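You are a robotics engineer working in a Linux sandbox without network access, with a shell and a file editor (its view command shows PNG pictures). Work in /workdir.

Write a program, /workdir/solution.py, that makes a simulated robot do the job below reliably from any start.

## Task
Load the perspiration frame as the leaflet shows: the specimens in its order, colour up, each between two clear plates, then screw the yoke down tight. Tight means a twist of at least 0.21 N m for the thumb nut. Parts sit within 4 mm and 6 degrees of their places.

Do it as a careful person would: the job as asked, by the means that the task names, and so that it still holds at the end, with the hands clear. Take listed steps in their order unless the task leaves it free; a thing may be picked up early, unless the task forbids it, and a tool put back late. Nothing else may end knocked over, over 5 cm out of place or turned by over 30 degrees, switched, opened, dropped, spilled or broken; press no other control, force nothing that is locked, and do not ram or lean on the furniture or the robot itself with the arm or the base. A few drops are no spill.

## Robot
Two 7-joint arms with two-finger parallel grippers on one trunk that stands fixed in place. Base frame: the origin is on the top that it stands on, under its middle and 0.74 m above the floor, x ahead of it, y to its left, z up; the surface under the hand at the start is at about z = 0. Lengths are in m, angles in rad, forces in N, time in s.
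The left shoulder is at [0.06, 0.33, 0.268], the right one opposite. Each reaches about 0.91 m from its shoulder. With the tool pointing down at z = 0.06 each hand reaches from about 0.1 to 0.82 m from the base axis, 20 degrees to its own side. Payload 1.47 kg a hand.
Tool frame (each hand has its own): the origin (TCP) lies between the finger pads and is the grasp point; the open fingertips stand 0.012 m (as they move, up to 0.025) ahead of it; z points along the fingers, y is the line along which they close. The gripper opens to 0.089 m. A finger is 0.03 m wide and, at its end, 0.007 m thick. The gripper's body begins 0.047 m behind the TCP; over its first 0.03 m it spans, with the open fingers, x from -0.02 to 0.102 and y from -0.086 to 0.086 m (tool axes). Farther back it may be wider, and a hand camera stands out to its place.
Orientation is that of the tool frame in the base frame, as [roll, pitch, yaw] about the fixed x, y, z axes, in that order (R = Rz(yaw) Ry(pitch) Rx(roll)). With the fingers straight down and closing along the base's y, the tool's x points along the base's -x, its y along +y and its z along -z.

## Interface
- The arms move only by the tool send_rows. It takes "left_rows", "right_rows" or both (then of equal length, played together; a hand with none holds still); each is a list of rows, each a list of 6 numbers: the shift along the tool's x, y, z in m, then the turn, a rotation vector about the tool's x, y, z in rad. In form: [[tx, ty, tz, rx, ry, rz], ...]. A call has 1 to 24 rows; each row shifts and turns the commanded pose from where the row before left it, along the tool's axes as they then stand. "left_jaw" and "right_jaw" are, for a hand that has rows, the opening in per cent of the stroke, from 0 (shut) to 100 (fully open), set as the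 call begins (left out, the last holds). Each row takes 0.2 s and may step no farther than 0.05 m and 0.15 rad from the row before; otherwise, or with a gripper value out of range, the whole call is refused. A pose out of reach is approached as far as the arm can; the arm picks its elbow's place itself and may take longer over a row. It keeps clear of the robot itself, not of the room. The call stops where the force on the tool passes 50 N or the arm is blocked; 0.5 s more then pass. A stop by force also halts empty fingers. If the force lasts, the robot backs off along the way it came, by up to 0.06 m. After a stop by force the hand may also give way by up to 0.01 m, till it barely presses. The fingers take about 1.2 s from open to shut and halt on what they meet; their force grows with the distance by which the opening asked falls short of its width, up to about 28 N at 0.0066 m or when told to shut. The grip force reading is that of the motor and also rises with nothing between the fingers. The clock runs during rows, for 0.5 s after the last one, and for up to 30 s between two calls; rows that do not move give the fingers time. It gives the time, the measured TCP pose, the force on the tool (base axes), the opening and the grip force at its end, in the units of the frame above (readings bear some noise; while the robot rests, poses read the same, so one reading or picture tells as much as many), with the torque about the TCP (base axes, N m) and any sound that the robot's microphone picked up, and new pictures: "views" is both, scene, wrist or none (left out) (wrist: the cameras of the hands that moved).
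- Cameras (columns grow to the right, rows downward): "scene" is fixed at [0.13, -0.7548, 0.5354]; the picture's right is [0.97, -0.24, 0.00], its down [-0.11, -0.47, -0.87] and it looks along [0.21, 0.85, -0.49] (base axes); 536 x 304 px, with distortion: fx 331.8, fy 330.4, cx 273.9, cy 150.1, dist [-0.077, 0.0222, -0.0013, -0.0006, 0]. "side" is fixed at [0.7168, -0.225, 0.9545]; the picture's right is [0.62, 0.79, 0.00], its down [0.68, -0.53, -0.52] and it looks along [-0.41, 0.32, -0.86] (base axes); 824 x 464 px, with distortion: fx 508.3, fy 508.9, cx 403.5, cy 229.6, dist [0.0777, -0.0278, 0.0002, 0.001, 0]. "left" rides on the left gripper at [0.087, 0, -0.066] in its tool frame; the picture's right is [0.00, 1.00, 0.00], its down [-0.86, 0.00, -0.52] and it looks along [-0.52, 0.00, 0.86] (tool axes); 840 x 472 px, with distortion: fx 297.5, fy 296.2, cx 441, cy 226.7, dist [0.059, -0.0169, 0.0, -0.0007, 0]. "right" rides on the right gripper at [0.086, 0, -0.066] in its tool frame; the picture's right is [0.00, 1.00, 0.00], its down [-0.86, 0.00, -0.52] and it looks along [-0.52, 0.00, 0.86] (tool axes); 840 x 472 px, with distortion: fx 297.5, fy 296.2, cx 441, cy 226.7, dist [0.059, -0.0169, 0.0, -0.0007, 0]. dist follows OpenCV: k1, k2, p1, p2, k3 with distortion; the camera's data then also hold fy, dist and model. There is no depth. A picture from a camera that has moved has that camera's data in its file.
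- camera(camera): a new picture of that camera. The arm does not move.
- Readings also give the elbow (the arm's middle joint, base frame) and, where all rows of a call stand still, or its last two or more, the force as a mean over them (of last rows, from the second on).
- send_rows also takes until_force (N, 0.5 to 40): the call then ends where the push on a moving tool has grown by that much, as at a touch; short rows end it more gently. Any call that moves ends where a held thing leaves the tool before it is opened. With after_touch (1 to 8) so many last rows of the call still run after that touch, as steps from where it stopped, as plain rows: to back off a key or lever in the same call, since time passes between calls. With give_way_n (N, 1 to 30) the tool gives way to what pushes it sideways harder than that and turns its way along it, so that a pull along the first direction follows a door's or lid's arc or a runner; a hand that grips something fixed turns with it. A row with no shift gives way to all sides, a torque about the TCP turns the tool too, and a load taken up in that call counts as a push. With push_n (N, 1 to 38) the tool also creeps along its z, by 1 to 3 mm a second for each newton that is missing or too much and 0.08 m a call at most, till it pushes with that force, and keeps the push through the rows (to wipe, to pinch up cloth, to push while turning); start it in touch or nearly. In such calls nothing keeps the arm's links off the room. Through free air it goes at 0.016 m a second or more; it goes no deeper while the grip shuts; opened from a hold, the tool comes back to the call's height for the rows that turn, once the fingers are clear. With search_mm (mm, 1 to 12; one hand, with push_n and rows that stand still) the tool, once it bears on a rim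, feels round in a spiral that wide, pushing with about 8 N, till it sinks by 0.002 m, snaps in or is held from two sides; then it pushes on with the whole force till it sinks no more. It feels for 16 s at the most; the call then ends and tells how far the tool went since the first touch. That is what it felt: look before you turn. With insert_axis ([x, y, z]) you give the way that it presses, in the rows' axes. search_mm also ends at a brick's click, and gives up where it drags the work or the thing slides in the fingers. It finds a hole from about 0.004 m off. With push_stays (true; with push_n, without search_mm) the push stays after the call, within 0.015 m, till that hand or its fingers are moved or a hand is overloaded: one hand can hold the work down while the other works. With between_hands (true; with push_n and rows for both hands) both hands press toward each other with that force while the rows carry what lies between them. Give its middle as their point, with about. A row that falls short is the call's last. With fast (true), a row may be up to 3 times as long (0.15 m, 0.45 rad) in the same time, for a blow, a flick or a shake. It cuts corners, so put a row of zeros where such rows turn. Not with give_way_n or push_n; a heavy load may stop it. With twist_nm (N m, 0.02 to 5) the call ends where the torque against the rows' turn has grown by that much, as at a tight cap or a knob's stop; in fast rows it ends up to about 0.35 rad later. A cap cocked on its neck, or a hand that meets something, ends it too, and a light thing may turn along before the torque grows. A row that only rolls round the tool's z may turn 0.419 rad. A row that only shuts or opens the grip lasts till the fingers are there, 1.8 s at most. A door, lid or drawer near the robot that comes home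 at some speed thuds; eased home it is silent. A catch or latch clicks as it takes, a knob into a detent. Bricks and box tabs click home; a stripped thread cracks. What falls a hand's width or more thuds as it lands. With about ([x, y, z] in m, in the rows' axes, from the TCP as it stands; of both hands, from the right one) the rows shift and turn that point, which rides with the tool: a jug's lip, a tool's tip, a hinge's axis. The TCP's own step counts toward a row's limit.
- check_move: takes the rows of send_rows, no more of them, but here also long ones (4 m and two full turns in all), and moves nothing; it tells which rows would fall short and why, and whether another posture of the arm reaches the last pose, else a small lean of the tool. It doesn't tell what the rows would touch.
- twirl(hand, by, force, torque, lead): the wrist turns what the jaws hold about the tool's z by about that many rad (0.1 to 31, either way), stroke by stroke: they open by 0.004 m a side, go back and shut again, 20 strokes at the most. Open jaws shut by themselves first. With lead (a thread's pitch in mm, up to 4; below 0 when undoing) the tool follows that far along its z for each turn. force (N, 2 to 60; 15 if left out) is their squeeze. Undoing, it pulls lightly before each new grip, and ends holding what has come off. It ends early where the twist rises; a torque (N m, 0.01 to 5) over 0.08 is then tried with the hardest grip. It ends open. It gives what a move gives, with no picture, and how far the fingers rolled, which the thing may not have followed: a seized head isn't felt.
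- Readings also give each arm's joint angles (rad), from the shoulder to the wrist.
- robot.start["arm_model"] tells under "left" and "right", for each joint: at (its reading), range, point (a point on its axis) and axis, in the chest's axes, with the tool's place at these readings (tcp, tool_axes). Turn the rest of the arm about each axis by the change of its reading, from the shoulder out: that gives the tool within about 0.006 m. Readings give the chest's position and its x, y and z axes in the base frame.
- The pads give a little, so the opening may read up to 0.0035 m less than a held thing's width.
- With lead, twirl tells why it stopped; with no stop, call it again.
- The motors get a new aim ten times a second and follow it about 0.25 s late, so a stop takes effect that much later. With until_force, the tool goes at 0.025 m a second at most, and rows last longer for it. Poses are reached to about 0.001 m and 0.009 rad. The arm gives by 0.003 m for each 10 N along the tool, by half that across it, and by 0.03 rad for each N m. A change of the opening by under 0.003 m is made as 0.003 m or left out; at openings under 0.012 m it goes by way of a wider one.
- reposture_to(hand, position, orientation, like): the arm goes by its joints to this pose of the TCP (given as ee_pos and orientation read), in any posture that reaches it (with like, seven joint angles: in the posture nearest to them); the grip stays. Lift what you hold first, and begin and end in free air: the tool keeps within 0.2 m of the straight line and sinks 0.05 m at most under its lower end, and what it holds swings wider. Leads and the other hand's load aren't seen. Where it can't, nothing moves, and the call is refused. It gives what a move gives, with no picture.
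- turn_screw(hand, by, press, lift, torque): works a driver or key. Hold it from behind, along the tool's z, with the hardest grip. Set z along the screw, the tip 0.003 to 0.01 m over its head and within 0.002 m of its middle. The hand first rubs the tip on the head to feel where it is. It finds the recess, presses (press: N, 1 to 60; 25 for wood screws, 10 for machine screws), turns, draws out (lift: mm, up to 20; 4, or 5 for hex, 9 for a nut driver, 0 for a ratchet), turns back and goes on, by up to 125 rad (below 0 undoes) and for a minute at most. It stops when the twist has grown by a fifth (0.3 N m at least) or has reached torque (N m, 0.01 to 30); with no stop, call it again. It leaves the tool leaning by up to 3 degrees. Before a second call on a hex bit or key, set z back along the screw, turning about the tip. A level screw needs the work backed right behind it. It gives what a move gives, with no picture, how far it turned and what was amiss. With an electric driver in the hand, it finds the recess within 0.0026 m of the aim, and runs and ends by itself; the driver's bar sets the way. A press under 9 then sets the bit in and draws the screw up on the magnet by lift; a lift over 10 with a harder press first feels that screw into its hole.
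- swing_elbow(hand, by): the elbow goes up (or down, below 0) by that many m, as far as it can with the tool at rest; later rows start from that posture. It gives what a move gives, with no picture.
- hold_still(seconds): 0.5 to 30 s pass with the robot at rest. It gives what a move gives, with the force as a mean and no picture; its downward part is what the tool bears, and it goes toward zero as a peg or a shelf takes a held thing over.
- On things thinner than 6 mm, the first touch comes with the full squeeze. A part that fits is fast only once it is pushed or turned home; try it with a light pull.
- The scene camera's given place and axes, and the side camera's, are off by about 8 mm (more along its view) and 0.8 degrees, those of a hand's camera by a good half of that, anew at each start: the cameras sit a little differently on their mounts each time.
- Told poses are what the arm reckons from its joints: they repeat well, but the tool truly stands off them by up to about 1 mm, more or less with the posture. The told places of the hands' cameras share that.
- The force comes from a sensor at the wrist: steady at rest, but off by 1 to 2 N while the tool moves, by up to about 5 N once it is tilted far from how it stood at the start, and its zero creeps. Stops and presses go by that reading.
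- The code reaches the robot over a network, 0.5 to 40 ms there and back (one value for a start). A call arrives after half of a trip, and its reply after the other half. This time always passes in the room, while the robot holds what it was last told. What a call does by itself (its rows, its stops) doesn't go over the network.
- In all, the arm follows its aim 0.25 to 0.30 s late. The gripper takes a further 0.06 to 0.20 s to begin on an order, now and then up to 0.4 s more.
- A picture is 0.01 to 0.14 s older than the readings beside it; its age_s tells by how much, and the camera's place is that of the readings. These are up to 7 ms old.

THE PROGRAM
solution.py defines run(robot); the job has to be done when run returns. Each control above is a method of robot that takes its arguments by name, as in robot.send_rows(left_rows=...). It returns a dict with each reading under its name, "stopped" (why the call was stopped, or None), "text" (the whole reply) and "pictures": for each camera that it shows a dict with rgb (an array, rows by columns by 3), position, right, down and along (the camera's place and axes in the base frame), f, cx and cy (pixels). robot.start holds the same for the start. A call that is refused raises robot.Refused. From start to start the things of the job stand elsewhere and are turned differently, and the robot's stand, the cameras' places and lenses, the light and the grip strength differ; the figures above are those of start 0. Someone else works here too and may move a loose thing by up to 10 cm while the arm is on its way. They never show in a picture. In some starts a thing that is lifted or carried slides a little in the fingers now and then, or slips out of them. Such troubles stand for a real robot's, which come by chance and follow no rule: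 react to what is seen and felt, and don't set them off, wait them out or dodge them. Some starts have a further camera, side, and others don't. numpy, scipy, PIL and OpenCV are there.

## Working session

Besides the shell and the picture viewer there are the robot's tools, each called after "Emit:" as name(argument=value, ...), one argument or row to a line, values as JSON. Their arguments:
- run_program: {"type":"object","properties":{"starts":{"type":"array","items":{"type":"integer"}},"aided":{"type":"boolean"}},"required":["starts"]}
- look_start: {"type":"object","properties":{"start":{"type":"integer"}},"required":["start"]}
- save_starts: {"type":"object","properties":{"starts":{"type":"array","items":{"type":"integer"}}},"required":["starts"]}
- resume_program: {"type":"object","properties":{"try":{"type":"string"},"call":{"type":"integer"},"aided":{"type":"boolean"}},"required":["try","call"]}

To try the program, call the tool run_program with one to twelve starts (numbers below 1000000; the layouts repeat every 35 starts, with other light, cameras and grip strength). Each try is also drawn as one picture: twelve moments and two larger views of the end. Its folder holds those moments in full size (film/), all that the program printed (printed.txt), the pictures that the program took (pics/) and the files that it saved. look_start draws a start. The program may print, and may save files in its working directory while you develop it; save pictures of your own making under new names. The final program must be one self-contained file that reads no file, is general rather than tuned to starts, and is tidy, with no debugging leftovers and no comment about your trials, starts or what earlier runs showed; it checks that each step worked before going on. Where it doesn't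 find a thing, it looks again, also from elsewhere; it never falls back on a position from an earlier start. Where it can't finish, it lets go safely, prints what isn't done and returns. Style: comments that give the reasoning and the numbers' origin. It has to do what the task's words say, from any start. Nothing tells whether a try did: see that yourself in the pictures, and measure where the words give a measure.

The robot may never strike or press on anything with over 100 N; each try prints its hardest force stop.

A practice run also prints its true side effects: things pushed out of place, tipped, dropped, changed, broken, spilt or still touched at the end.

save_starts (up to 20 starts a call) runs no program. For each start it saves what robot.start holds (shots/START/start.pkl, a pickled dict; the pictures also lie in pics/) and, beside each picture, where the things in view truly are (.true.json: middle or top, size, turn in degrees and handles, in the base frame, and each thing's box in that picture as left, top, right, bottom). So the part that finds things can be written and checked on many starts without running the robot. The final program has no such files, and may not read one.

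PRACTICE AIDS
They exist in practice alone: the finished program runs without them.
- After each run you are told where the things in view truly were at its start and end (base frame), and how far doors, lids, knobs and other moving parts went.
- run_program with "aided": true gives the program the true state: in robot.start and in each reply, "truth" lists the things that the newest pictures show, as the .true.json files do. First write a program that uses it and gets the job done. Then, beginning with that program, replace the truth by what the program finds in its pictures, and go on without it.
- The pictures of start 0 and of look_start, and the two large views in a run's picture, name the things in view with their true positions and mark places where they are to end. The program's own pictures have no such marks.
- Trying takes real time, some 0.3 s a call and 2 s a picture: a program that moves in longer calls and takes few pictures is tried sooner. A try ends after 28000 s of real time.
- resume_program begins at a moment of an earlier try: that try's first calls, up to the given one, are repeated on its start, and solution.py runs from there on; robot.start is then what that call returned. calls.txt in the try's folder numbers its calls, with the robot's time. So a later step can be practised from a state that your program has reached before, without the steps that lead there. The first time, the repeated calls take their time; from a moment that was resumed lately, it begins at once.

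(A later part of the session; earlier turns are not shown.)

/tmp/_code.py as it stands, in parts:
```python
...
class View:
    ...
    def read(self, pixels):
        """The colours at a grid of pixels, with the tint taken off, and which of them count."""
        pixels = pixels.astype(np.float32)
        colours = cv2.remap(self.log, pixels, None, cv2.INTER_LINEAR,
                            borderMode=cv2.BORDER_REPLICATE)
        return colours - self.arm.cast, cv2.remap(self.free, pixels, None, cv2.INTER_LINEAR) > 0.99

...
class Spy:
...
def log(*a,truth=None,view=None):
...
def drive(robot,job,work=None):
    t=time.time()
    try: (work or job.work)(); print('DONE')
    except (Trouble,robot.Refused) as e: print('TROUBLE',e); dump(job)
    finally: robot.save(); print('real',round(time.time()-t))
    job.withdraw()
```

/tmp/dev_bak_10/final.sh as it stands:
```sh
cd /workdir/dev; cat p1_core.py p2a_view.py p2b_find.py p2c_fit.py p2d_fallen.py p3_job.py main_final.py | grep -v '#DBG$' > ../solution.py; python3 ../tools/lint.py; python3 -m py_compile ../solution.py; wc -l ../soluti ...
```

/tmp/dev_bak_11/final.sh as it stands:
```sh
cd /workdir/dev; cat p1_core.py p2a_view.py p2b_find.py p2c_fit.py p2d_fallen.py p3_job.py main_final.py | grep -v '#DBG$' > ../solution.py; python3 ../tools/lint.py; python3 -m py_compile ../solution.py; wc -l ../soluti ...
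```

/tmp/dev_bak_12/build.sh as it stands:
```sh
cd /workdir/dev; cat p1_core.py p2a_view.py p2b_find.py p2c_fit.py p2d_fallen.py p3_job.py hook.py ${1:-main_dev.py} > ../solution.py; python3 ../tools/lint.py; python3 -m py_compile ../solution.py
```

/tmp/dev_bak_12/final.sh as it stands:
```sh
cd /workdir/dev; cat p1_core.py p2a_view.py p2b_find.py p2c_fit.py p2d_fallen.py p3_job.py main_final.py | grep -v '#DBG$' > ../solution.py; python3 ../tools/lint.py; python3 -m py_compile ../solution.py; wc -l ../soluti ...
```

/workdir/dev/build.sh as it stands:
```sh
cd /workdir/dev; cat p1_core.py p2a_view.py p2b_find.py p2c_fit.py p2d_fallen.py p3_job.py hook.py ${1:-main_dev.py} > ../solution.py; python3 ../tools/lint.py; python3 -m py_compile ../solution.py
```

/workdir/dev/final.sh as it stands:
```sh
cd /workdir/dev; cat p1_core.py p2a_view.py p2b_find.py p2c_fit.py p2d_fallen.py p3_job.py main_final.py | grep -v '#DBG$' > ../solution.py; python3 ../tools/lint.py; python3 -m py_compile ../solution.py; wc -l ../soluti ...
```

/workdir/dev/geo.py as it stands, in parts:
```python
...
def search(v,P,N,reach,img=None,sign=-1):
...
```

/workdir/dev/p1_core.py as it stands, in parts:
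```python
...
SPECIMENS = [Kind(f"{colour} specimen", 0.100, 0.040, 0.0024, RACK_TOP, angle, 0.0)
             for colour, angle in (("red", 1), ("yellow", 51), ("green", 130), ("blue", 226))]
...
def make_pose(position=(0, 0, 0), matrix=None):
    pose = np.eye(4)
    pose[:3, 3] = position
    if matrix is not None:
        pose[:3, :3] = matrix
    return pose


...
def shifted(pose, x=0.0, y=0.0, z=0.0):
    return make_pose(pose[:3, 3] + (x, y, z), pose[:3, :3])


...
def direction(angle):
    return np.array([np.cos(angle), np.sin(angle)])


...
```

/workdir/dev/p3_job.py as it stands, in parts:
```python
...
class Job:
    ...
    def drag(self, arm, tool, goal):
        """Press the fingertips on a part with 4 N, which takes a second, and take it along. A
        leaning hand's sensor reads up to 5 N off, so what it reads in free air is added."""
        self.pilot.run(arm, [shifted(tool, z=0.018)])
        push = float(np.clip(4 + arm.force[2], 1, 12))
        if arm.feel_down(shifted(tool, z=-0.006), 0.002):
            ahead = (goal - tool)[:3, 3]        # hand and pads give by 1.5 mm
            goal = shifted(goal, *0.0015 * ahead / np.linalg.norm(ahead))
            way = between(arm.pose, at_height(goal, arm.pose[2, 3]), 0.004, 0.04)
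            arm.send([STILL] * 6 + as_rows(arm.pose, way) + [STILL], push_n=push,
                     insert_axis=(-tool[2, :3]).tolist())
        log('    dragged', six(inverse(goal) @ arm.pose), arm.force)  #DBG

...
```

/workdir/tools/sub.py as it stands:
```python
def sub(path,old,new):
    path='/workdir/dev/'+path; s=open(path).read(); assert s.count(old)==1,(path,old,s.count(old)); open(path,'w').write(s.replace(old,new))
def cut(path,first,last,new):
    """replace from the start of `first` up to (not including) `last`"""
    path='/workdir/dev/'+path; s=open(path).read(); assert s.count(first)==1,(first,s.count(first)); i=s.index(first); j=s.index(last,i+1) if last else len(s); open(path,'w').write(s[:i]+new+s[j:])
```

Emit:
run_program(
  starts=[240,233,235,236,242,246],
  aided=true,
)

```text
start 240: the program ran to its end; ended at 821 s after 534 calls; force stops 0; side effects: none; picture: runs/071_start240/film.png
truly, at the start (base frame, m): frame base middle [0.307, 0.111, 0.045], turned 118.0 degrees; acrylic plate middle [0.265, 0.322, 0.015], turned 14.0 degrees; webbing specimen middle [0.28, -0.222, 0.013], turned -5.0 degrees; acrylic plate middle [0.244, 0.41, 0.015], turned 14.0 degrees; webbing specimen middle [0.292, -0.076, 0.013], turned -5.0 degrees; acrylic plate middle [0.223, 0.497, 0.015], turned 14.0 degrees; webbing specimen middle [0.274, -0.295, 0.013], turned -5.0 degrees; acrylic plate middle [0.44, 0.413, 0.015], turned -6.0 degrees; webbing specimen middle [0.286, -0.149, 0.013], turned -5.0 degrees; acrylic plate middle [0.45, 0.502, 0.015], turned -6.0 degrees; pressure plate middle [0.431, 0.332, 0.023], turned -10.0 degrees; yoke bar middle [0.432, -0.104, 0.004], turned -100.0 degrees; thumb nut middle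 [0.401, -0.334, 0.008], turned -136.0 degrees; thumb nut middle [0.119, 0.048, 0.008], turned -2.0 degrees; plate rest middle [0.283, -0.186, 0.006], turned -95.0 degrees; leaflet middle [0.628, 0.11, 0.133], turned -88.0 degrees
truly, at the end (base frame, m): frame base middle [0.307, 0.111, 0.045], turned 118.0 degrees; acrylic plate middle [0.307, 0.112, 0.031], turned -62.0 degrees; webbing specimen middle [0.309, 0.111, 0.02], turned 118.0 degrees; acrylic plate middle [0.308, 0.111, 0.046], turned -62.0 degrees; webbing specimen middle [0.308, 0.11, 0.027], turned 117.0 degrees; acrylic plate middle [0.307, 0.111, 0.038], turned -63.0 degrees; webbing specimen middle [0.308, 0.112, 0.035], turned 118.0 degrees; acrylic plate middle [0.309, 0.111, 0.024], turned -62.0 degrees; webbing specimen middle [0.308, 0.111, 0.042], turned -62.0 degrees; acrylic plate middle [0.309, 0.111, 0.016], turned -63.0 degrees; pressure plate middle [0.431, 0.332, 0.023], turned -10.0 degrees; yoke bar middle [0.432, -0.104, 0.004], turned -100.0 degrees; thumb nut middle [0.401, -0.334, 0.008], turned -136.0 degrees; thumb nut middle [0.119, 0.048, 0.008], turned -2.0 degrees
the clear plate has slipped out of the fingers; looking again
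the blue specimen has slipped out of the fingers; looking again
DONE
real 603

start 233: the program ran to its end; ended at 1016 s after 669 calls; force stops 0; side effects: none; picture: runs/071_start233/film.png
truly, at the start (base frame, m): frame base middle [0.233, 0.066, 0.045], turned 0.0 degrees; acrylic plate middle [0.248, 0.204, 0.015], turned 8.0 degrees; webbing specimen middle [0.241, -0.341, 0.013], turned 26.0 degrees; acrylic plate middle [0.235, 0.293, 0.015], turned 8.0 degrees; webbing specimen middle [0.177, -0.21, 0.013], turned 26.0 degrees; acrylic plate middle [0.222, 0.382, 0.015], turned 8.0 degrees; webbing specimen middle [0.273, -0.407, 0.013], turned 26.0 degrees; acrylic plate middle [0.465, 0.258, 0.015], turned 1.0 degrees; webbing specimen middle [0.209, -0.276, 0.013], turned 26.0 degrees; acrylic plate middle [0.463, 0.348, 0.015], turned 1.0 degrees; pressure plate middle [0.467, 0.168, 0.023], turned 1.0 degrees; yoke bar middle [0.429, -0.164, 0.004], turned 163.0 degrees; thumb nut middle [0.331, -0.087, 0.008], turned 130.0 degrees; thumb nut middle [0.363, -0.267, 0.008], turned 66.0 degrees; leaflet middle [0.646, -0.048, 0.133], turned -88.0 degrees; plate rest middle [0.225, -0.309, 0.006], turned -64.0 degrees
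truly, at the end (base frame, m): frame base middle [0.233, 0.066, 0.045], turned 0.0 degrees; acrylic plate middle [0.232, 0.067, 0.031], turned 0.0 degrees; webbing specimen middle [0.234, 0.068, 0.02], turned -1.0 degrees; acrylic plate middle [0.234, 0.067, 0.038], turned 0.0 degrees; webbing specimen middle [0.233, 0.065, 0.027], turned 0.0 degrees; acrylic plate middle [0.233, 0.065, 0.046], turned 179.0 degrees; webbing specimen middle [0.234, 0.066, 0.035], turned 180.0 degrees; acrylic plate middle [0.233, 0.067, 0.016], turned 0.0 degrees; webbing specimen middle [0.233, 0.066, 0.042], turned 180.0 degrees; acrylic plate middle [0.232, 0.066, 0.024], turned -1.0 degrees; pressure plate middle [0.467, 0.168, 0.023], turned 1.0 degrees; yoke bar middle [0.429, -0.164, 0.004], turned 163.0 degrees; thumb nut middle [0.331, -0.086, 0.008], turned 130.0 degrees; thumb nut middle [0.363, -0.267, 0.008], turned 66.0 degrees
the red specimen has slipped out of the fingers; looking again
the left hand falls short; looking again
the blue specimen has slipped out of the fingers; looking again
the green specimen has slipped out of the fingers; looking again
the clear plate has slipped out of the fingers; looking again
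DONE
real 762

start 235: the program ran to its end; ended at 659 s after 450 calls; force stops 0; side effects: none; picture: runs/071_start235/film.png
truly, at the start (base frame, m): frame base middle [0.288, 0.217, 0.045], turned -86.0 degrees; acrylic plate middle [0.205, 0.388, 0.015], turned 6.0 degrees; webbing specimen middle [0.181, -0.134, 0.013], turned -20.0 degrees; acrylic plate middle [0.196, 0.478, 0.015], turned 6.0 degrees; webbing specimen middle [0.23, 0.003, 0.013], turned -20.0 degrees; acrylic plate middle [0.187, 0.568, 0.015], turned 6.0 degrees; webbing specimen middle [0.156, -0.203, 0.013], turned -20.0 degrees; acrylic plate middle [0.442, 0.514, 0.015], turned -8.0 degrees; webbing specimen middle [0.205, -0.065, 0.013], turned -20.0 degrees; acrylic plate middle [0.455, 0.603, 0.015], turned -8.0 degrees; pressure plate middle [0.429, 0.425, 0.023], turned -8.0 degrees; yoke bar middle [0.441, 0.131, 0.004], turned 118.0 degrees; thumb nut middle [0.454, 0.253, 0.008], turned -33.0 degrees; thumb nut middle [0.4, -0.136, 0.008], turned 77.0 degrees; plate rest middle [0.442, 0.514, 0.006], turned -98.0 degrees; leaflet middle [0.643, 0.129, 0.133], turned -86.0 degrees
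truly, at the end (base frame, m): frame base middle [0.288, 0.217, 0.045], turned -86.0 degrees; acrylic plate middle [0.288, 0.218, 0.046], turned -86.0 degrees; webbing specimen middle [0.287, 0.218, 0.02], turned 94.0 degrees; acrylic plate middle [0.288, 0.217, 0.038], turned -87.0 degrees; webbing specimen middle [0.288, 0.218, 0.027], turned 94.0 degrees; acrylic plate middle [0.287, 0.217, 0.031], turned -87.0 degrees; webbing specimen middle [0.287, 0.218, 0.035], turned 93.0 degrees; acrylic plate middle [0.288, 0.217, 0.024], turned 94.0 degrees; webbing specimen middle [0.288, 0.217, 0.042], turned -87.0 degrees; acrylic plate middle [0.287, 0.217, 0.016], turned -86.0 degrees; pressure plate middle [0.429, 0.425, 0.023], turned -8.0 degrees; yoke bar middle [0.441, 0.131, 0.004], turned 118.0 degrees; thumb nut middle [0.454, 0.253, 0.008], turned -33.0 degrees; thumb nut middle [0.4, -0.136, 0.008], turned 77.0 degrees; plate rest middle [0.442, 0.514, 0.006], turned -98.0 degrees; plate rest middle [0.196, 0.478, 0.006], turned -84.0 degrees
DONE
real 499

start 236: the program ran to its end; ended at 637 s after 461 calls; force stops 0; side effects: none; picture: runs/071_start236/film.png
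truly, at the start (base frame, m): frame base middle [0.222, 0.264, 0.045], turned 145.0 degrees; acrylic plate middle [0.095, 0.454, 0.015], turned -24.0 degrees; webbing specimen middle [0.184, -0.058, 0.013], turned -13.0 degrees; acrylic plate middle [0.132, 0.536, 0.015], turned -24.0 degrees; webbing specimen middle [0.217, 0.084, 0.013], turned -13.0 degrees; acrylic plate middle [0.169, 0.618, 0.015], turned -24.0 degrees; webbing specimen middle [0.167, -0.13, 0.013], turned -13.0 degrees; acrylic plate middle [0.422, 0.498, 0.015], turned -4.0 degrees; webbing specimen middle [0.201, 0.013, 0.013], turned -13.0 degrees; acrylic plate middle [0.428, 0.588, 0.015], turned -4.0 degrees; pressure plate middle [0.397, 0.407, 0.023], turned 5.0 degrees; yoke bar middle [0.382, -0.034, 0.004], turned -172.0 degrees; thumb nut middle [0.373, 0.169, 0.008], turned -136.0 degrees; thumb nut middle [0.413, -0.161, 0.008], turned 140.0 degrees; leaflet middle [0.606, 0.131, 0.133], turned -90.0 degrees; plate rest middle [0.422, 0.498, 0.006], turned -94.0 degrees
truly, at the end (base frame, m): frame base middle [0.341, 0.284, 0.045], turned -177.0 degrees; acrylic plate middle [0.34, 0.284, 0.046], turned -178.0 degrees; webbing specimen middle [0.342, 0.284, 0.02], turned 2.0 degrees; acrylic plate middle [0.342, 0.284, 0.038], turned -178.0 degrees; webbing specimen middle [0.342, 0.284, 0.027], turned 2.0 degrees; acrylic plate middle [0.341, 0.283, 0.031], turned 2.0 degrees; webbing specimen middle [0.341, 0.284, 0.035], turned 3.0 degrees; acrylic plate middle [0.342, 0.284, 0.024], turned 2.0 degrees; webbing specimen middle [0.34, 0.284, 0.042], turned 2.0 degrees; acrylic plate middle [0.342, 0.283, 0.016], turned -178.0 degrees; pressure plate middle [0.397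, 0.407, 0.023], turned 5.0 degrees; yoke bar middle [0.382, -0.034, 0.004], turned -172.0 degrees; thumb nut middle [0.373, 0.169, 0.008], turned -136.0 degrees; thumb nut middle [0.413, -0.161, 0.008], turned 140.0 degrees; plate rest middle [0.422, 0.498, 0.006], turned -94.0 degrees; plate rest middle [0.132, 0.536, 0.006], turned -114.0 degrees
DONE
real 487

start 242: the program ran to its end; ended at 671 s after 465 calls; force stops 0; side effects: none; picture: runs/071_start242/film.png
truly, at the start (base frame, m): frame base middle [0.24, -0.21, 0.045], turned 155.0 degrees; acrylic plate middle [0.215, 0.003, 0.015], turned 23.0 degrees; webbing specimen middle [0.218, -0.541, 0.013], turned -8.0 degrees; acrylic plate middle [0.18, 0.086, 0.015], turned 23.0 degrees; webbing specimen middle [0.239, -0.396, 0.013], turned -8.0 degrees; acrylic plate middle [0.145, 0.169, 0.015], turned 23.0 degrees; webbing specimen middle [0.208, -0.613, 0.013], turned -8.0 degrees; acrylic plate middle [0.466, 0.106, 0.015], turned 13.0 degrees; webbing specimen middle [0.229, -0.468, 0.013], turned -8.0 degrees; acrylic plate middle [0.446, 0.193, 0.015], turned 13.0 degrees; pressure plate middle [0.487, 0.018, 0.023], turned 13.0 degrees; yoke bar middle [0.444, -0.401, 0.004], turned -56.0 degrees; thumb nut middle [0.528, -0.564, 0.008], turned -26.0 degrees; thumb nut middle [0.47, -0.26, 0.008], turned -145.0 degrees; plate rest middle [0.466, 0.106, 0.006], turned -77.0 degrees; plate rest middle [0.224, -0.505, 0.006], turned -98.0 degrees
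truly, at the end (base frame, m): frame base middle [0.272, -0.202, 0.045], turned 141.0 degrees; acrylic plate middle [0.273, -0.204, 0.031], turned -39.0 degrees; webbing specimen middle [0.273, -0.204, 0.02], turned 141.0 degrees; acrylic plate middle [0.272, -0.203, 0.024], turned -39.0 degrees; webbing specimen middle [0.273, -0.204, 0.027], turned -39.0 degrees; acrylic plate middle [0.273, -0.202, 0.046], turned -38.0 degrees; webbing specimen middle [0.272, -0.204, 0.035], turned 141.0 degrees; acrylic plate middle [0.272, -0.203, 0.016], turned -39.0 degrees; webbing specimen middle [0.273, -0.203, 0.042], turned 142.0 degrees; acrylic plate middle [0.273, -0.203, 0.038], turned -39.0 degrees; pressure plate middle [0.487, 0.018, 0.023], turned 13.0 degrees; yoke bar middle [0.444, -0.401, 0.004], turned -56.0 degrees; thumb nut middle [0.528, -0.564, 0.008], turned -26.0 degrees; thumb nut middle [0.47, -0.26, 0.008], turned -145.0 degrees; plate rest middle [0.224, -0.505, 0.006], turned -98.0 degrees
DONE
real 495

start 246: the program ran to its end; ended at 1267 s after 766 calls; force stops 0; side effects: none; picture: runs/071_start246/film.png
truly, at the start (base frame, m): frame base middle [0.188, -0.008, 0.045], turned 87.0 degrees; acrylic plate middle [0.213, 0.177, 0.015], turned -3.0 degrees; webbing specimen middle [0.296, -0.299, 0.013], turned -22.0 degrees; acrylic plate middle [0.217, 0.267, 0.015], turned -3.0 degrees; webbing specimen middle [0.35, -0.163, 0.013], turned -22.0 degrees; acrylic plate middle [0.221, 0.357, 0.015], turned -3.0 degrees; webbing specimen middle [0.269, -0.366, 0.013], turned -22.0 degrees; acrylic plate middle [0.464, 0.308, 0.015], turned -7.0 degrees; webbing specimen middle [0.323, -0.231, 0.013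], turned -22.0 degrees; acrylic plate middle [0.475, 0.397, 0.015], turned -7.0 degrees; pressure plate middle [0.453, 0.219, 0.023], turned -7.0 degrees; yoke bar middle [0.327, 0.045, 0.004], turned 37.0 degrees; thumb nut middle [0.472, -0.193, 0.008], turned 40.0 degrees; thumb nut middle [0.446, -0.045, 0.008], turned -6.0 degrees; plate rest middle [0.464, 0.308, 0.006], turned -97.0 degrees; plate rest middle [0.31, -0.265, 0.006], turned -112.0 degrees
truly, at the end (base frame, m): frame base middle [0.189, -0.008, 0.045], turned 87.0 degrees; acrylic plate middle [0.188, -0.008, 0.031], turned -93.0 degrees; webbing specimen middle [0.186, -0.006, 0.02], turned 86.0 degrees; acrylic plate middle [0.189, -0.009, 0.038], turned -93.0 degrees; webbing specimen middle [0.187, -0.008, 0.027], turned -94.0 degrees; acrylic plate middle [0.189, -0.007, 0.046], turned -93.0 degrees; webbing specimen middle [0.189, -0.008, 0.035], turned -93.0 degrees; acrylic plate middle [0.188, -0.008, 0.024], turned -93.0 degrees; webbing specimen middle [0.189, -0.009, 0.042], turned -93.0 degrees; acrylic plate middle [0.188, -0.007, 0.016], turned -94.0 degrees; pressure plate middle [0.453, 0.219, 0.023], turned -7.0 degrees; yoke bar middle [0.327, 0.045, 0.004], turned 37.0 degrees; thumb nut middle [0.472, -0.193, 0.008], turned 40.0 degrees; thumb nut middle [0.446, -0.045, 0.008], turned -6.0 degrees
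the clear plate has slipped out of the fingers; looking again
the clear plate has slipped out of the fingers; looking again
DONE
real 888
```

```bash
cd /workdir && for s in 246 233; do echo == $s; grep -n "inspect\|shove\|dragged\|LAY.*specimen\|DROPPED\|falls short" runs/071_start$s/log.txt | cut -c1-150 | head -34; done; for s in 240 235 236 242; do echo $s $(grep -c shove runs/071_start$s/log.txt) $(grep -c "specimen is off" runs/071_start$s/log.txt); done
```

```text
== 246
17:[86] LAY red specimen
27:[118]   inspect 0.85 [-1.2 -0.1 -0.6  0.   0.  -0.1] | true [-1.2 -0.7] foot 0.1 yaw 0.4 tilt 0
29:[118] LAY red specimen
30:[118]   NOTE shove red specimen [  1.2   0.1 -18.4   0.    0.    0.1] 4
31:[124]     dragged [-0.1 -0.1  0.  -0.1 -0.1  0.1] [-0.2 -1.5  2.4]
34:[127]   inspect 0.85 [ 1.7  0.  -0.1  0.   0.   0. ] | true [-0.9 -0.7] foot 0.0 yaw 0.4 tilt 0
47:[172]   inspect 0.79 [ 1.4  0.  -0.2  0.   0.  -0.1] | true [-0.3  0.8] foot 0.0 yaw 0.3 tilt 0
48:[172] LAY blue specimen
58:[204]   inspect 0.88 [ 0.5 -0.8 -0.5  0.   0.   0. ] | true [-0.4  0.6] foot -0.0 yaw 0.2 tilt 0
60:[204] LAY blue specimen
61:[204]   NOTE shove blue specimen [ -0.5   0.8 -25.9   0.    0.   -0. ] 4
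62:[210]     dragged [-0.8 -0.6  0.   0.1 -0.1 -0. ] [1.  0.8 4.7]
65:[213]   inspect 0.83 [-0.5  0.4  0.2  0.   0.   0. ] | true [-0.5  0.5] foot -0.0 yaw 0.1 tilt 0
82:[276]   inspect 0.83 [-0.5  0.4 -0.9  0.   0.  -0.1] | true [ 1.  -0.4] foot 0.5 yaw 0.4 tilt 0
83:[276] LAY yellow specimen
93:[307]   inspect 0.88 [-0.1 -0.3 -1.2  0.   0.   0.2] | true [ 1.5 -0.6] foot 1.0 yaw 0.1 tilt 0
105:[339]   DROPPED clear plate [228.2 -23.3 141.1 128.9 125.5   0.4]
184:[528]   NOTE shove clear plate [-40.2 -31.5  -3.1  -9.3   4.    0.3] 2
185:[534]     dragged [ 0.2  1.   5.9 -0.1 -0.   0.2] [-0.6  0.7  4.3]
193:[544]   NOTE shove clear plate [-18.9 -29.7  -2.6  -0.1   5.2   0. ] 3
194:[550]     dragged [ 0.2 -0.3  3.7  0.   0.2 -0.2] [0.7 0.1 0.1]
201:[561]   NOTE shove clear plate [-11.5 -69.   -0.4   0.1   0.3  -0. ] 4
202:[568]     dragged [ 0.   1.8  0.5 -0.   0.  -0.1] [-0.6  0.2  4.4]
216:[592]   DROPPED clear plate [ 369.8  -65.5  140.   138.1 -115.2    0. ]
236:[650]   inspect 0.9 [ 1.   0.5 -0.5  0.   0.  -0.3] | true [-1. -1.] foot 0.5 yaw 0.4 tilt 0
237:[650] LAY green specimen
247:[680]   inspect 1.0 [ 1.   0.2 -0.1  0.   0.   0.3] | true [-0.7 -0. ] foot 0.5 yaw -0.4 tilt 0
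249:[680] LAY green specimen
250:[680]   NOTE shove green specimen [ -1.   -0.2 -41.1   0.    0.   -0.3] 4
251:[686]     dragged [-0.5 -0.  -0.1 -0.2 -0.1 -0.2] [0.3 1.6 3.9]
254:[689]   inspect 0.83 [-1.5 -0.6  0.5  0.   0.   0. ] | true [-0.2  1. ] foot 0.0 yaw -0.1 tilt 0
275:[760]   inspect 0.71 [-1.9 -0.6  0.4  0.   0.  -0. ] | true [-0.3  0.9] foot 0.0 yaw -0.0 tilt 0
== 233
19:[90] LAY red specimen
26:[103]   DROPPED red specimen [ 288.  -267.3  140.3  -70.4  165.4   -0.5]
40:[128] LAY red specimen
49:[161]   inspect 0.88 [-0.8 -0.5  0.   0.   0.  -0.1] | true [ 0.3 -1.3] foot 0.7 yaw 0.2 tilt 0
51:[161] LAY red specimen
52:[161]   NOTE shove red specimen [  0.8   0.5 -19.    0.    0.    0.1] 4
53:[167]     dragged [-0.3  0.  -0.5  0.1  0.1 -0.1] [-1.3 -1.4  3.8]
56:[170]   inspect 0.92 [ 1.3  1.3 -0.2  0.   0.  -0. ] | true [ 0.2 -1. ] foot 0.4 yaw 1.0 tilt 0
69:[217]   inspect 0.94 [ 1.2  1.2 -0.2  0.   0.  -0.1] | true [ 0.1 -0.7] foot 0.9 yaw 0.2 tilt 0
70:[217] LAY blue specimen
74:[228]   NOTE the left hand falls short
82:[247] LAY blue specimen
91:[281]   inspect 0.88 [ 0.8 -0.3  0.1  0.   0.  -0.4] | true [ 1.1 -1.6] foot 0.6 yaw 0.4 tilt 0
93:[281] LAY blue specimen
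94:[281]   NOTE shove blue specimen [ -0.8   0.3 -26.5   0.    0.    0.4] 4
95:[287]     dragged [ 0.8  0.1 -0.4  0.3 -0.1 -0.1] [ 1.4 -0.8  5.3]
98:[290]   inspect 0.85 [ 1.8  1.3 -1.1  0.   0.   0.1] | true [-2.4 -0.8] foot 1.2 yaw 0.9 tilt 0
100:[290] LAY blue specimen
101:[290]   NOTE shove blue specimen [ -1.8  -1.3 -25.3   0.    0.   -0.1] 4
102:[296]     dragged [-0.   0.1 -1.3  0.1  0.1 -0.1] [ 0.5 -0.3  3.6]
105:[299]   inspect 0.88 [-3.8 -0.1 -0.4  0.   0.   0.3] | true [ 0.  -0.6] foot 0.1 yaw 0.7 tilt 0
107:[299] LAY blue specimen
114:[317]   DROPPED blue specimen [ 232.3   65.9  105.9 -179.9    1.3   -0. ]
119:[329] LAY blue specimen
120:[329]   NOTE shove blue specimen [  0.6   7.9 -26.2   0.4   0.3   0.1] 4
121:[335]     dragged [ 0.3  0.1 -0.3 -0.   0.1 -0.2] [ 0.1 -1.6  3.4]
124:[338]   inspect 0.96 [ 0.3  0.3 -0.6  0.   0.  -0.2] | true [ 0.  -1.2] foot 0.4 yaw 1.1 tilt 0
141:[402]   inspect 0.83 [-0.2 -0.6 -0.6  0.   0.   0.1] | true [-0.3  0.6] foot 0.3 yaw 0.5 tilt 0
142:[402] LAY yellow specimen
152:[436]   inspect 0.88 [ 0.1  0.2 -0.6  0.   0.   0.2] | true [-0.8  1.1] foot 0.7 yaw 0.5 tilt 0
164:[479]   inspect 0.85 [ 0.4  0.2 -0.5  0.   0.   0.2] | true [-0.6  1.1] foot 0.7 yaw 0.5 tilt 0
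165:[479] LAY green specimen
180:[520]   DROPPED green specimen [334.  -24.1 140.7  31.7 176.8   0. ]
186:[532] LAY green specimen
240 2 1
235 1 1
236 1 1
242 1 1
```

View /workdir/view/x70.png

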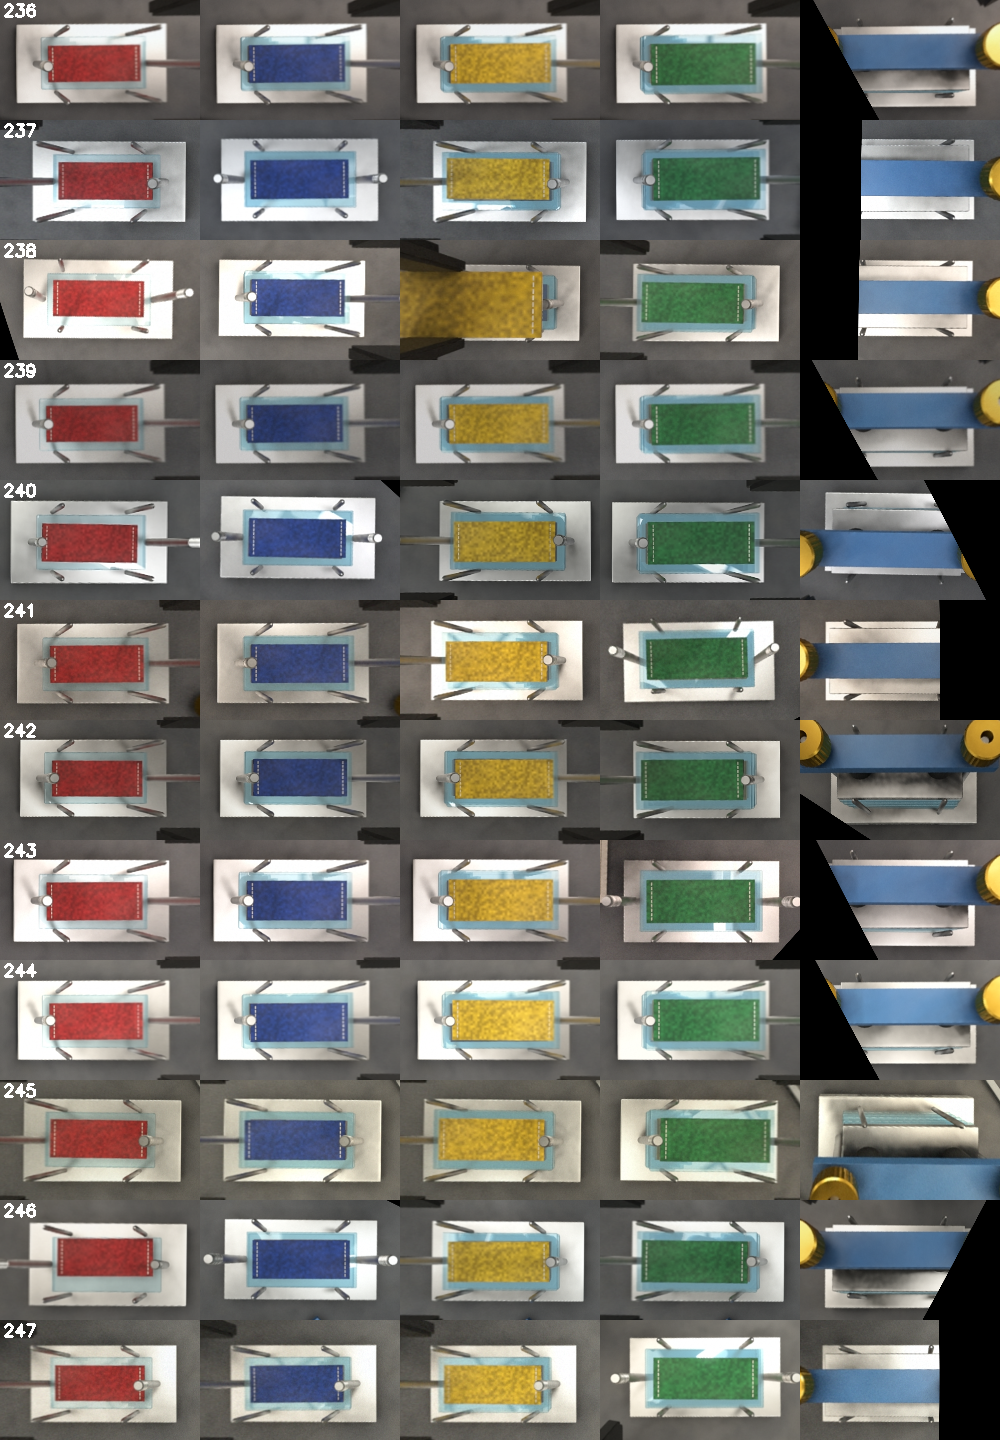

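```bash
cd /workdir && cat > /tmp/shv.py <<'E'
import re,glob,numpy as np
np.set_printoptions(precision=1,suppress=True)
out=[]
for f in sorted(glob.glob('runs/0[4-7]*/log.txt')):
    L=open(f).read().split('\n')
    for i,l in enumerate(L):
        m=re.search(r'shove \w+ specimen \[(.*?)\]',l)
        if not m: continue
        v=np.array(m[1].split(),float)
        for l2 in L[i+1:i+7]:
            n=re.search(r'inspect (\S+) \[(.*?)\]',l2)
            if n:
                w=np.array(n[2].split(),float); u=v[:2]/np.linalg.norm(v[:2])
                known=any('specimen is off' in x for x in L[i-3:i])
                out.append((known,round(np.linalg.norm(v[:2]),1),round(float(w[:2]@u),1),round(float(w[0]*u[1]-w[1]*u[0]),1),f[5:8])); break
for k in (True,False): print('sign known' if k else 'sign unknown',[tuple(map(float,o[1:4])) for o in out if o[0]==k])
E
python3 /tmp/shv.py; grep -n "self.drag(" dev/p3_job.py
```

```text
sign known [(3.3, 1.6, 0.8), (7.7, -0.4, 0.5), (3.2, 3.2, 0.0), (4.9, -0.1, -0.1), (7.6, -5.7, -0.4), (4.7, -0.7, -1.1), (3.1, 1.6, -0.8), (0.9, 1.8, -0.4), (0.9, -1.2, 1.8), (2.2, 3.1, 2.1), (2.4, 0.6, 0.5), (0.8, 1.1, 0.0), (3.6, 0.1, 0.6), (1.0, 1.9, -0.4), (1.2, 1.7, 0.1), (0.9, 0.6, -0.2), (1.0, 1.6, -0.3)]
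sign unknown [(9.2, -2.8, 0.5), (6.5, -0.8, 0.3), (3.2, -0.3, 0.4), (3.6, -1.3, 0.7), (7.2, -0.5, -0.6), (3.1, 0.5, 0.4), (3.9, -0.7, 3.1), (5.3, -0.2, -0.0), (6.6, -0.5, -0.2), (4.6, -0.3, 0.7), (7.4, -1.7, 1.1), (4.6, -0.5, -1.5), (6.9, 0.5, 0.9), (7.0, 0.7, -0.7), (4.1, -0.5, 2.2), (3.5, 1.0, -0.1), (5.1, -1.2, -0.9), (8.6, -1.4, 0.1), (5.5, 0.7, -0.9), (8.2, 0.2, 0.0), (8.4, -0.8, 1.8), (7.3, 7.6, -0.7), (2.6, 2.6, -0.3), (7.9, 0.3, 0.3)]
808:        self.drag(arm, *ways[self.go(arm, ways, gap)][1:])
903:            self.drag(arm, tool, goal)
```

```bash
cd /workdir && cat > /tmp/e92.py <<'E'
from sub import *
sub('p3_job.py','''            ahead = (goal - tool)[:3, 3]        # hand and pads give by 1.5 mm
            goal = shifted(goal, *0.0015 * ahead / np.linalg.norm(ahead))
''','''            # Hand and pads lag by 1.5 mm, but only once they have gone a few millimetres.
            ahead = (goal - tool)[:3, 3]
            length = np.linalg.norm(ahead)
            goal = shifted(goal, *np.interp(length, (0.003, 0.005), (0, 0.0015)) * ahead / length)
''')
E
PYTHONPATH=tools python3 /tmp/e92.py && cat > dev/m_strict.py <<'E'

_over=Job.over_frame
def over_frame(self,arm,x):
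    seat=_over(self,arm,x)
    if arm.load in SPECIMENS:
        a=np.random.default_rng().uniform(0,6.28); seat=seat@make_pose((*0.0028*direction(a),0))
    return seat
Job.over_frame=over_frame
def run(robot):
    spy=Spy(robot); job=Job(spy)
    step=job.step
    def early():
        step()
        if len(job.laid)>=8: job.tight=True
    job.step=early
    drive(spy,job)
E
sh dev/build.sh m_strict.py
```

```text
(no output)
```

Emit:
run_program(
  starts=[241,243,244,239],
  aided=true,
)

```text
start 241: the program ran to its end; ended at 510 s after 367 calls; force stops 0; side effects: none; picture: runs/072_start241/film.png
truly, at the start (base frame, m): frame base middle [0.273, 0.102, 0.045], turned 42.0 degrees; acrylic plate middle [0.27, 0.322, 0.015], turned -16.0 degrees; webbing specimen middle [0.269, -0.216, 0.013], turned -8.0 degrees; acrylic plate middle [0.295, 0.409, 0.015], turned -16.0 degrees; webbing specimen middle [0.29, -0.072, 0.013], turned -8.0 degrees; acrylic plate middle [0.319, 0.495, 0.015], turned -16.0 degrees; webbing specimen middle [0.258, -0.288, 0.013], turned -8.0 degrees; acrylic plate middle [0.472, 0.393, 0.015], turned -13.0 degrees; webbing specimen middle [0.279, -0.144, 0.013], turned -8.0 degrees; acrylic plate middle [0.493, 0.48, 0.015], turned -13.0 degrees; pressure plate middle [0.451, 0.305, 0.023], turned -13.0 degrees; yoke bar middle [0.409, -0.244, 0.004], turned 93.0 degrees; thumb nut middle [0.407, 0.157, 0.008], turned 20.0 degrees; thumb nut middle [0.455, -0.109, 0.008], turned -178.0 degrees; plate rest middle [0.472, 0.393, 0.006], turned -103.0 degrees; plate rest middle [0.295, 0.409, 0.006], turned -106.0 degrees
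truly, at the end (base frame, m): frame base middle [0.273, 0.102, 0.045], turned 42.0 degrees; acrylic plate middle [0.27, 0.322, 0.015], turned -16.0 degrees; webbing specimen middle [0.273, 0.102, 0.02], turned 42.0 degrees; acrylic plate middle [0.274, 0.102, 0.038], turned -138.0 degrees; webbing specimen middle [0.271, 0.102, 0.027], turned 42.0 degrees; acrylic plate middle [0.274, 0.102, 0.031], turned -138.0 degrees; webbing specimen middle [0.271, 0.103, 0.035], turned 42.0 degrees; acrylic plate middle [0.274, 0.102, 0.024], turned -138.0 degrees; webbing specimen middle [0.273, 0.102, 0.042], turned 42.0 degrees; acrylic plate middle [0.272, 0.102, 0.017], turned -138.0 degrees; pressure plate middle [0.451, 0.305, 0.023], turned -13.0 degrees; yoke bar middle [0.409, -0.244, 0.004], turned 93.0 degrees; thumb nut middle [0.407, 0.157, 0.008], turned 20.0 degrees; thumb nut middle [0.455, -0.109, 0.008], turned -178.0 degrees
DONE
real 374

start 243: the program ran to its end; ended at 517 s after 382 calls; force stops 0; side effects: none; picture: runs/072_start243/film.png
truly, at the start (base frame, m): frame base middle [0.383, 0.15, 0.045], turned -179.0 degrees; acrylic plate middle [0.253, 0.347, 0.015], turned -6.0 degrees; webbing specimen middle [0.312, -0.155, 0.013], turned -1.0 degrees; acrylic plate middle [0.263, 0.437, 0.015], turned -6.0 degrees; webbing specimen middle [0.314, -0.009, 0.013], turned -1.0 degrees; acrylic plate middle [0.273, 0.526, 0.015], turned -6.0 degrees; webbing specimen middle [0.311, -0.228, 0.013], turned -1.0 degrees; acrylic plate middle [0.459, 0.391, 0.015], turned -7.0 degrees; webbing specimen middle [0.313, -0.082, 0.013], turned -1.0 degrees; acrylic plate middle [0.47, 0.481, 0.015], turned -7.0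 degrees; pressure plate middle [0.447, 0.302, 0.023], turned -7.0 degrees; yoke bar middle [0.115, 0.151, 0.004], turned 92.0 degrees; thumb nut middle [0.428, 0.05, 0.008], turned -48.0 degrees; thumb nut middle [0.4, -0.231, 0.008], turned 18.0 degrees; leaflet middle [0.587, -0.057, 0.133], turned -90.0 degrees; plate rest middle [0.312, -0.119, 0.006], turned -91.0 degrees
truly, at the end (base frame, m): frame base middle [0.383, 0.15, 0.045], turned -179.0 degrees; acrylic plate middle [0.253, 0.347, 0.015], turned -6.0 degrees; webbing specimen middle [0.384, 0.15, 0.02], turned 0.0 degrees; acrylic plate middle [0.384, 0.149, 0.038], turned -179.0 degrees; webbing specimen middle [0.384, 0.15, 0.027], turned 1.0 degrees; acrylic plate middle [0.384, 0.15, 0.031], turned 1.0 degrees; webbing specimen middle [0.383, 0.151, 0.035], turned 1.0 degrees; acrylic plate middle [0.384, 0.149, 0.024], turned 1.0 degrees; webbing specimen middle [0.383, 0.151, 0.042], turned 1.0 degrees; acrylic plate middle [0.382, 0.149, 0.017], turned 1.0 degrees; pressure plate middle [0.447, 0.302, 0.023], turned -7.0 degrees; yoke bar middle [0.115, 0.151, 0.004], turned 92.0 degrees; thumb nut middle [0.428, 0.05, 0.008], turned -48.0 degrees; thumb nut middle [0.4, -0.231, 0.008], turned 18.0 degrees; plate rest middle [0.263, 0.437, 0.006], turned -96.0 degrees
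DONE
real 366

start 244: the program ran to its end; ended at 580 s after 414 calls; force stops 0; side effects: none; picture: runs/072_start244/film.png
truly, at the start (base frame, m): frame base middle [0.386, -0.205, 0.045], turned 178.0 degrees; acrylic plate middle [0.169, -0.068, 0.015], turned -12.0 degrees; webbing specimen middle [0.235, -0.555, 0.013], turned 4.0 degrees; acrylic plate middle [0.188, 0.019, 0.015], turned -12.0 degrees; webbing specimen middle [0.224, -0.409, 0.013], turned 4.0 degrees; acrylic plate middle [0.207, 0.107, 0.015], turned -12.0 degrees; webbing specimen middle [0.24, -0.628, 0.013], turned 4.0 degrees; acrylic plate middle [0.464, 0.111, 0.015], turned 0.0 degrees; webbing specimen middle [0.229, -0.482, 0.013], turned 4.0 degrees; acrylic plate middle [0.463, 0.201, 0.015], turned 0.0 degrees; pressure plate middle [0.464, 0.021, 0.023], turned 0.0 degrees; yoke bar middle [0.393, -0.444, 0.004], turned -99.0 degrees; thumb nut middle [0.324, -0.315, 0.008], turned -51.0 degrees; thumb nut middle [0.368, -0.566, 0.008], turned 171.0 degrees; plate rest middle [0.464, 0.111, 0.006], turned -90.0 degrees; leaflet middle [0.65, -0.265, 0.133], turned -87.0 degrees
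truly, at the end (base frame, m): frame base middle [0.386, -0.205, 0.045], turned 178.0 degrees; acrylic plate middle [0.387, -0.204, 0.038], turned -2.0 degrees; webbing specimen middle [0.387, -0.206, 0.02], turned 178.0 degrees; acrylic plate middle [0.386, -0.205, 0.024], turned 178.0 degrees; webbing specimen middle [0.385, -0.206, 0.027], turned 178.0 degrees; acrylic plate middle [0.386, -0.205, 0.017], turned 178.0 degrees; webbing specimen middle [0.387, -0.205, 0.035], turned 178.0 degrees; acrylic plate middle [0.386, -0.205, 0.031], turned -1.0 degrees; webbing specimen middle [0.387, -0.206, 0.042], turned -2.0 degrees; acrylic plate middle [0.463, 0.201, 0.015], turned 0.0 degrees; pressure plate middle [0.464, 0.021, 0.023], turned 0.0 degrees; yoke bar middle [0.393, -0.444, 0.004], turned -99.0 degrees; thumb nut middle [0.324, -0.315, 0.008], turned -51.0 degrees; thumb nut middle [0.368, -0.566, 0.008], turned 171.0 degrees; plate rest middle [0.232, -0.519, 0.006], turned -86.0 degrees
DONE
real 417

start 239: the program ran to its end; ended at 515 s after 385 calls; force stops 0; side effects: none; picture: runs/072_start239/film.png
truly, at the start (base frame, m): frame base middle [0.186, 0.191, 0.045], turned 121.0 degrees; acrylic plate middle [0.287, 0.392, 0.015], turned 1.0 degrees; webbing specimen middle [0.246, -0.118, 0.013], turned -5.0 degrees; acrylic plate middle [0.285, 0.482, 0.015], turned 1.0 degrees; webbing specimen middle [0.257, 0.028, 0.013], turned -5.0 degrees; acrylic plate middle [0.283, 0.572, 0.015], turned 1.0 degrees; webbing specimen middle [0.24, -0.19, 0.013], turned -5.0 degrees; acrylic plate middle [0.433, 0.439, 0.015], turned 7.0 degrees; webbing specimen middle [0.252, -0.045, 0.013], turned -5.0 degrees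; acrylic plate middle [0.423, 0.529, 0.015], turned 7.0 degrees; pressure plate middle [0.444, 0.35, 0.023], turned 7.0 degrees; yoke bar middle [0.111, -0.12, 0.004], turned -59.0 degrees; thumb nut middle [0.384, 0.106, 0.008], turned 106.0 degrees; thumb nut middle [0.466, 0.138, 0.008], turned -130.0 degrees; plate rest middle [0.433, 0.439, 0.006], turned -83.0 degrees; plate rest middle [0.285, 0.482, 0.006], turned -89.0 degrees
truly, at the end (base frame, m): frame base middle [0.317, 0.214, 0.045], turned 176.0 degrees; acrylic plate middle [0.287, 0.392, 0.015], turned 1.0 degrees; webbing specimen middle [0.319, 0.213, 0.02], turned -4.0 degrees; acrylic plate middle [0.316, 0.215, 0.038], turned -4.0 degrees; webbing specimen middle [0.317, 0.213, 0.027], turned -4.0 degrees; acrylic plate middle [0.318, 0.214, 0.031], turned -4.0 degrees; webbing specimen middle [0.316, 0.214, 0.035], turned -4.0 degrees; acrylic plate middle [0.318, 0.215, 0.024], turned -4.0 degrees; webbing specimen middle [0.318, 0.213, 0.042], turned -4.0 degrees; acrylic plate middle [0.316, 0.215, 0.017], turned -4.0 degrees; pressure plate middle [0.444, 0.35, 0.023], turned 7.0 degrees; yoke bar middle [0.111, -0.12, 0.004], turned -59.0 degrees; thumb nut middle [0.384, 0.106, 0.008], turned 106.0 degrees; thumb nut middle [0.466, 0.138, 0.008], turned -130.0 degrees; plate rest middle [0.285, 0.482, 0.006], turned -89.0 degrees; plate rest middle [0.433, 0.439, 0.006], turned -83.0 degrees
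DONE
real 378
```

```bash
cd /workdir && sed -i "s#runs/0\[4-7\]\*#runs/072*#" /tmp/shv.py && python3 /tmp/shv.py; sh dev/final.sh; awk 'length>104' solution.py; grep -n "DBG\|SPY\|dump(" solution.py; cp solution.py /tmp/final_v4.py; diff /tmp/final_v3.py solution.py
```

```text
sign known [(3.0, -0.5, 0.2), (3.3, -0.2, 0.2), (2.9, -1.3, -1.1), (3.3, -0.2, -0.2), (3.0, 0.8, 0.4), (3.1, 0.1, -0.1), (2.5, -0.0, 0.2), (2.4, -1.1, -0.2), (2.4, -0.5, -0.6), (2.7, -1.4, 0.6), (3.5, -0.7, -0.0), (3.7, 0.5, -0.2), (2.7, -0.0, 0.2)]
sign unknown []
2603 ../solution.py
1683a1684,1688
>     def leeway(self, kind):
>         """How far off its place a part may be left: the task's 4 mm, less 1 mm for the camera.
>         A specimen is easily slid while it lies bare, so it is first held to less."""
>         return 0.0022 if kind in SPECIMENS and self.shoves < 2 else 0.003
> 
2119,2120c2124,2127
<             ahead = (goal - tool)[:3, 3]        # hand and pads give by 1.5 mm
<             goal = shifted(goal, *0.0015 * ahead / np.linalg.norm(ahead))
---
>             # Hand and pads lag by 1.5 mm, but only once they have gone a few millimetres.
>             ahead = (goal - tool)[:3, 3]
>             length = np.linalg.norm(ahead)
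>             goal = shifted(goal, *np.interp(length, (0.003, 0.005), (0, 0.0015)) * ahead / length)
2416c2423
<         if support > SURE and off[0] < 0.003 and off[1] < np.radians(4):
---
>         if support > SURE and off[0] < self.leeway(self.laid[-1]) and off[1] < np.radians(4):
2430c2437
<         if fell_in and self.is_seated(fell_in[0]):
---
>         if fell_in and self.is_seated(fell_in[0], self.leeway(kind)):
```

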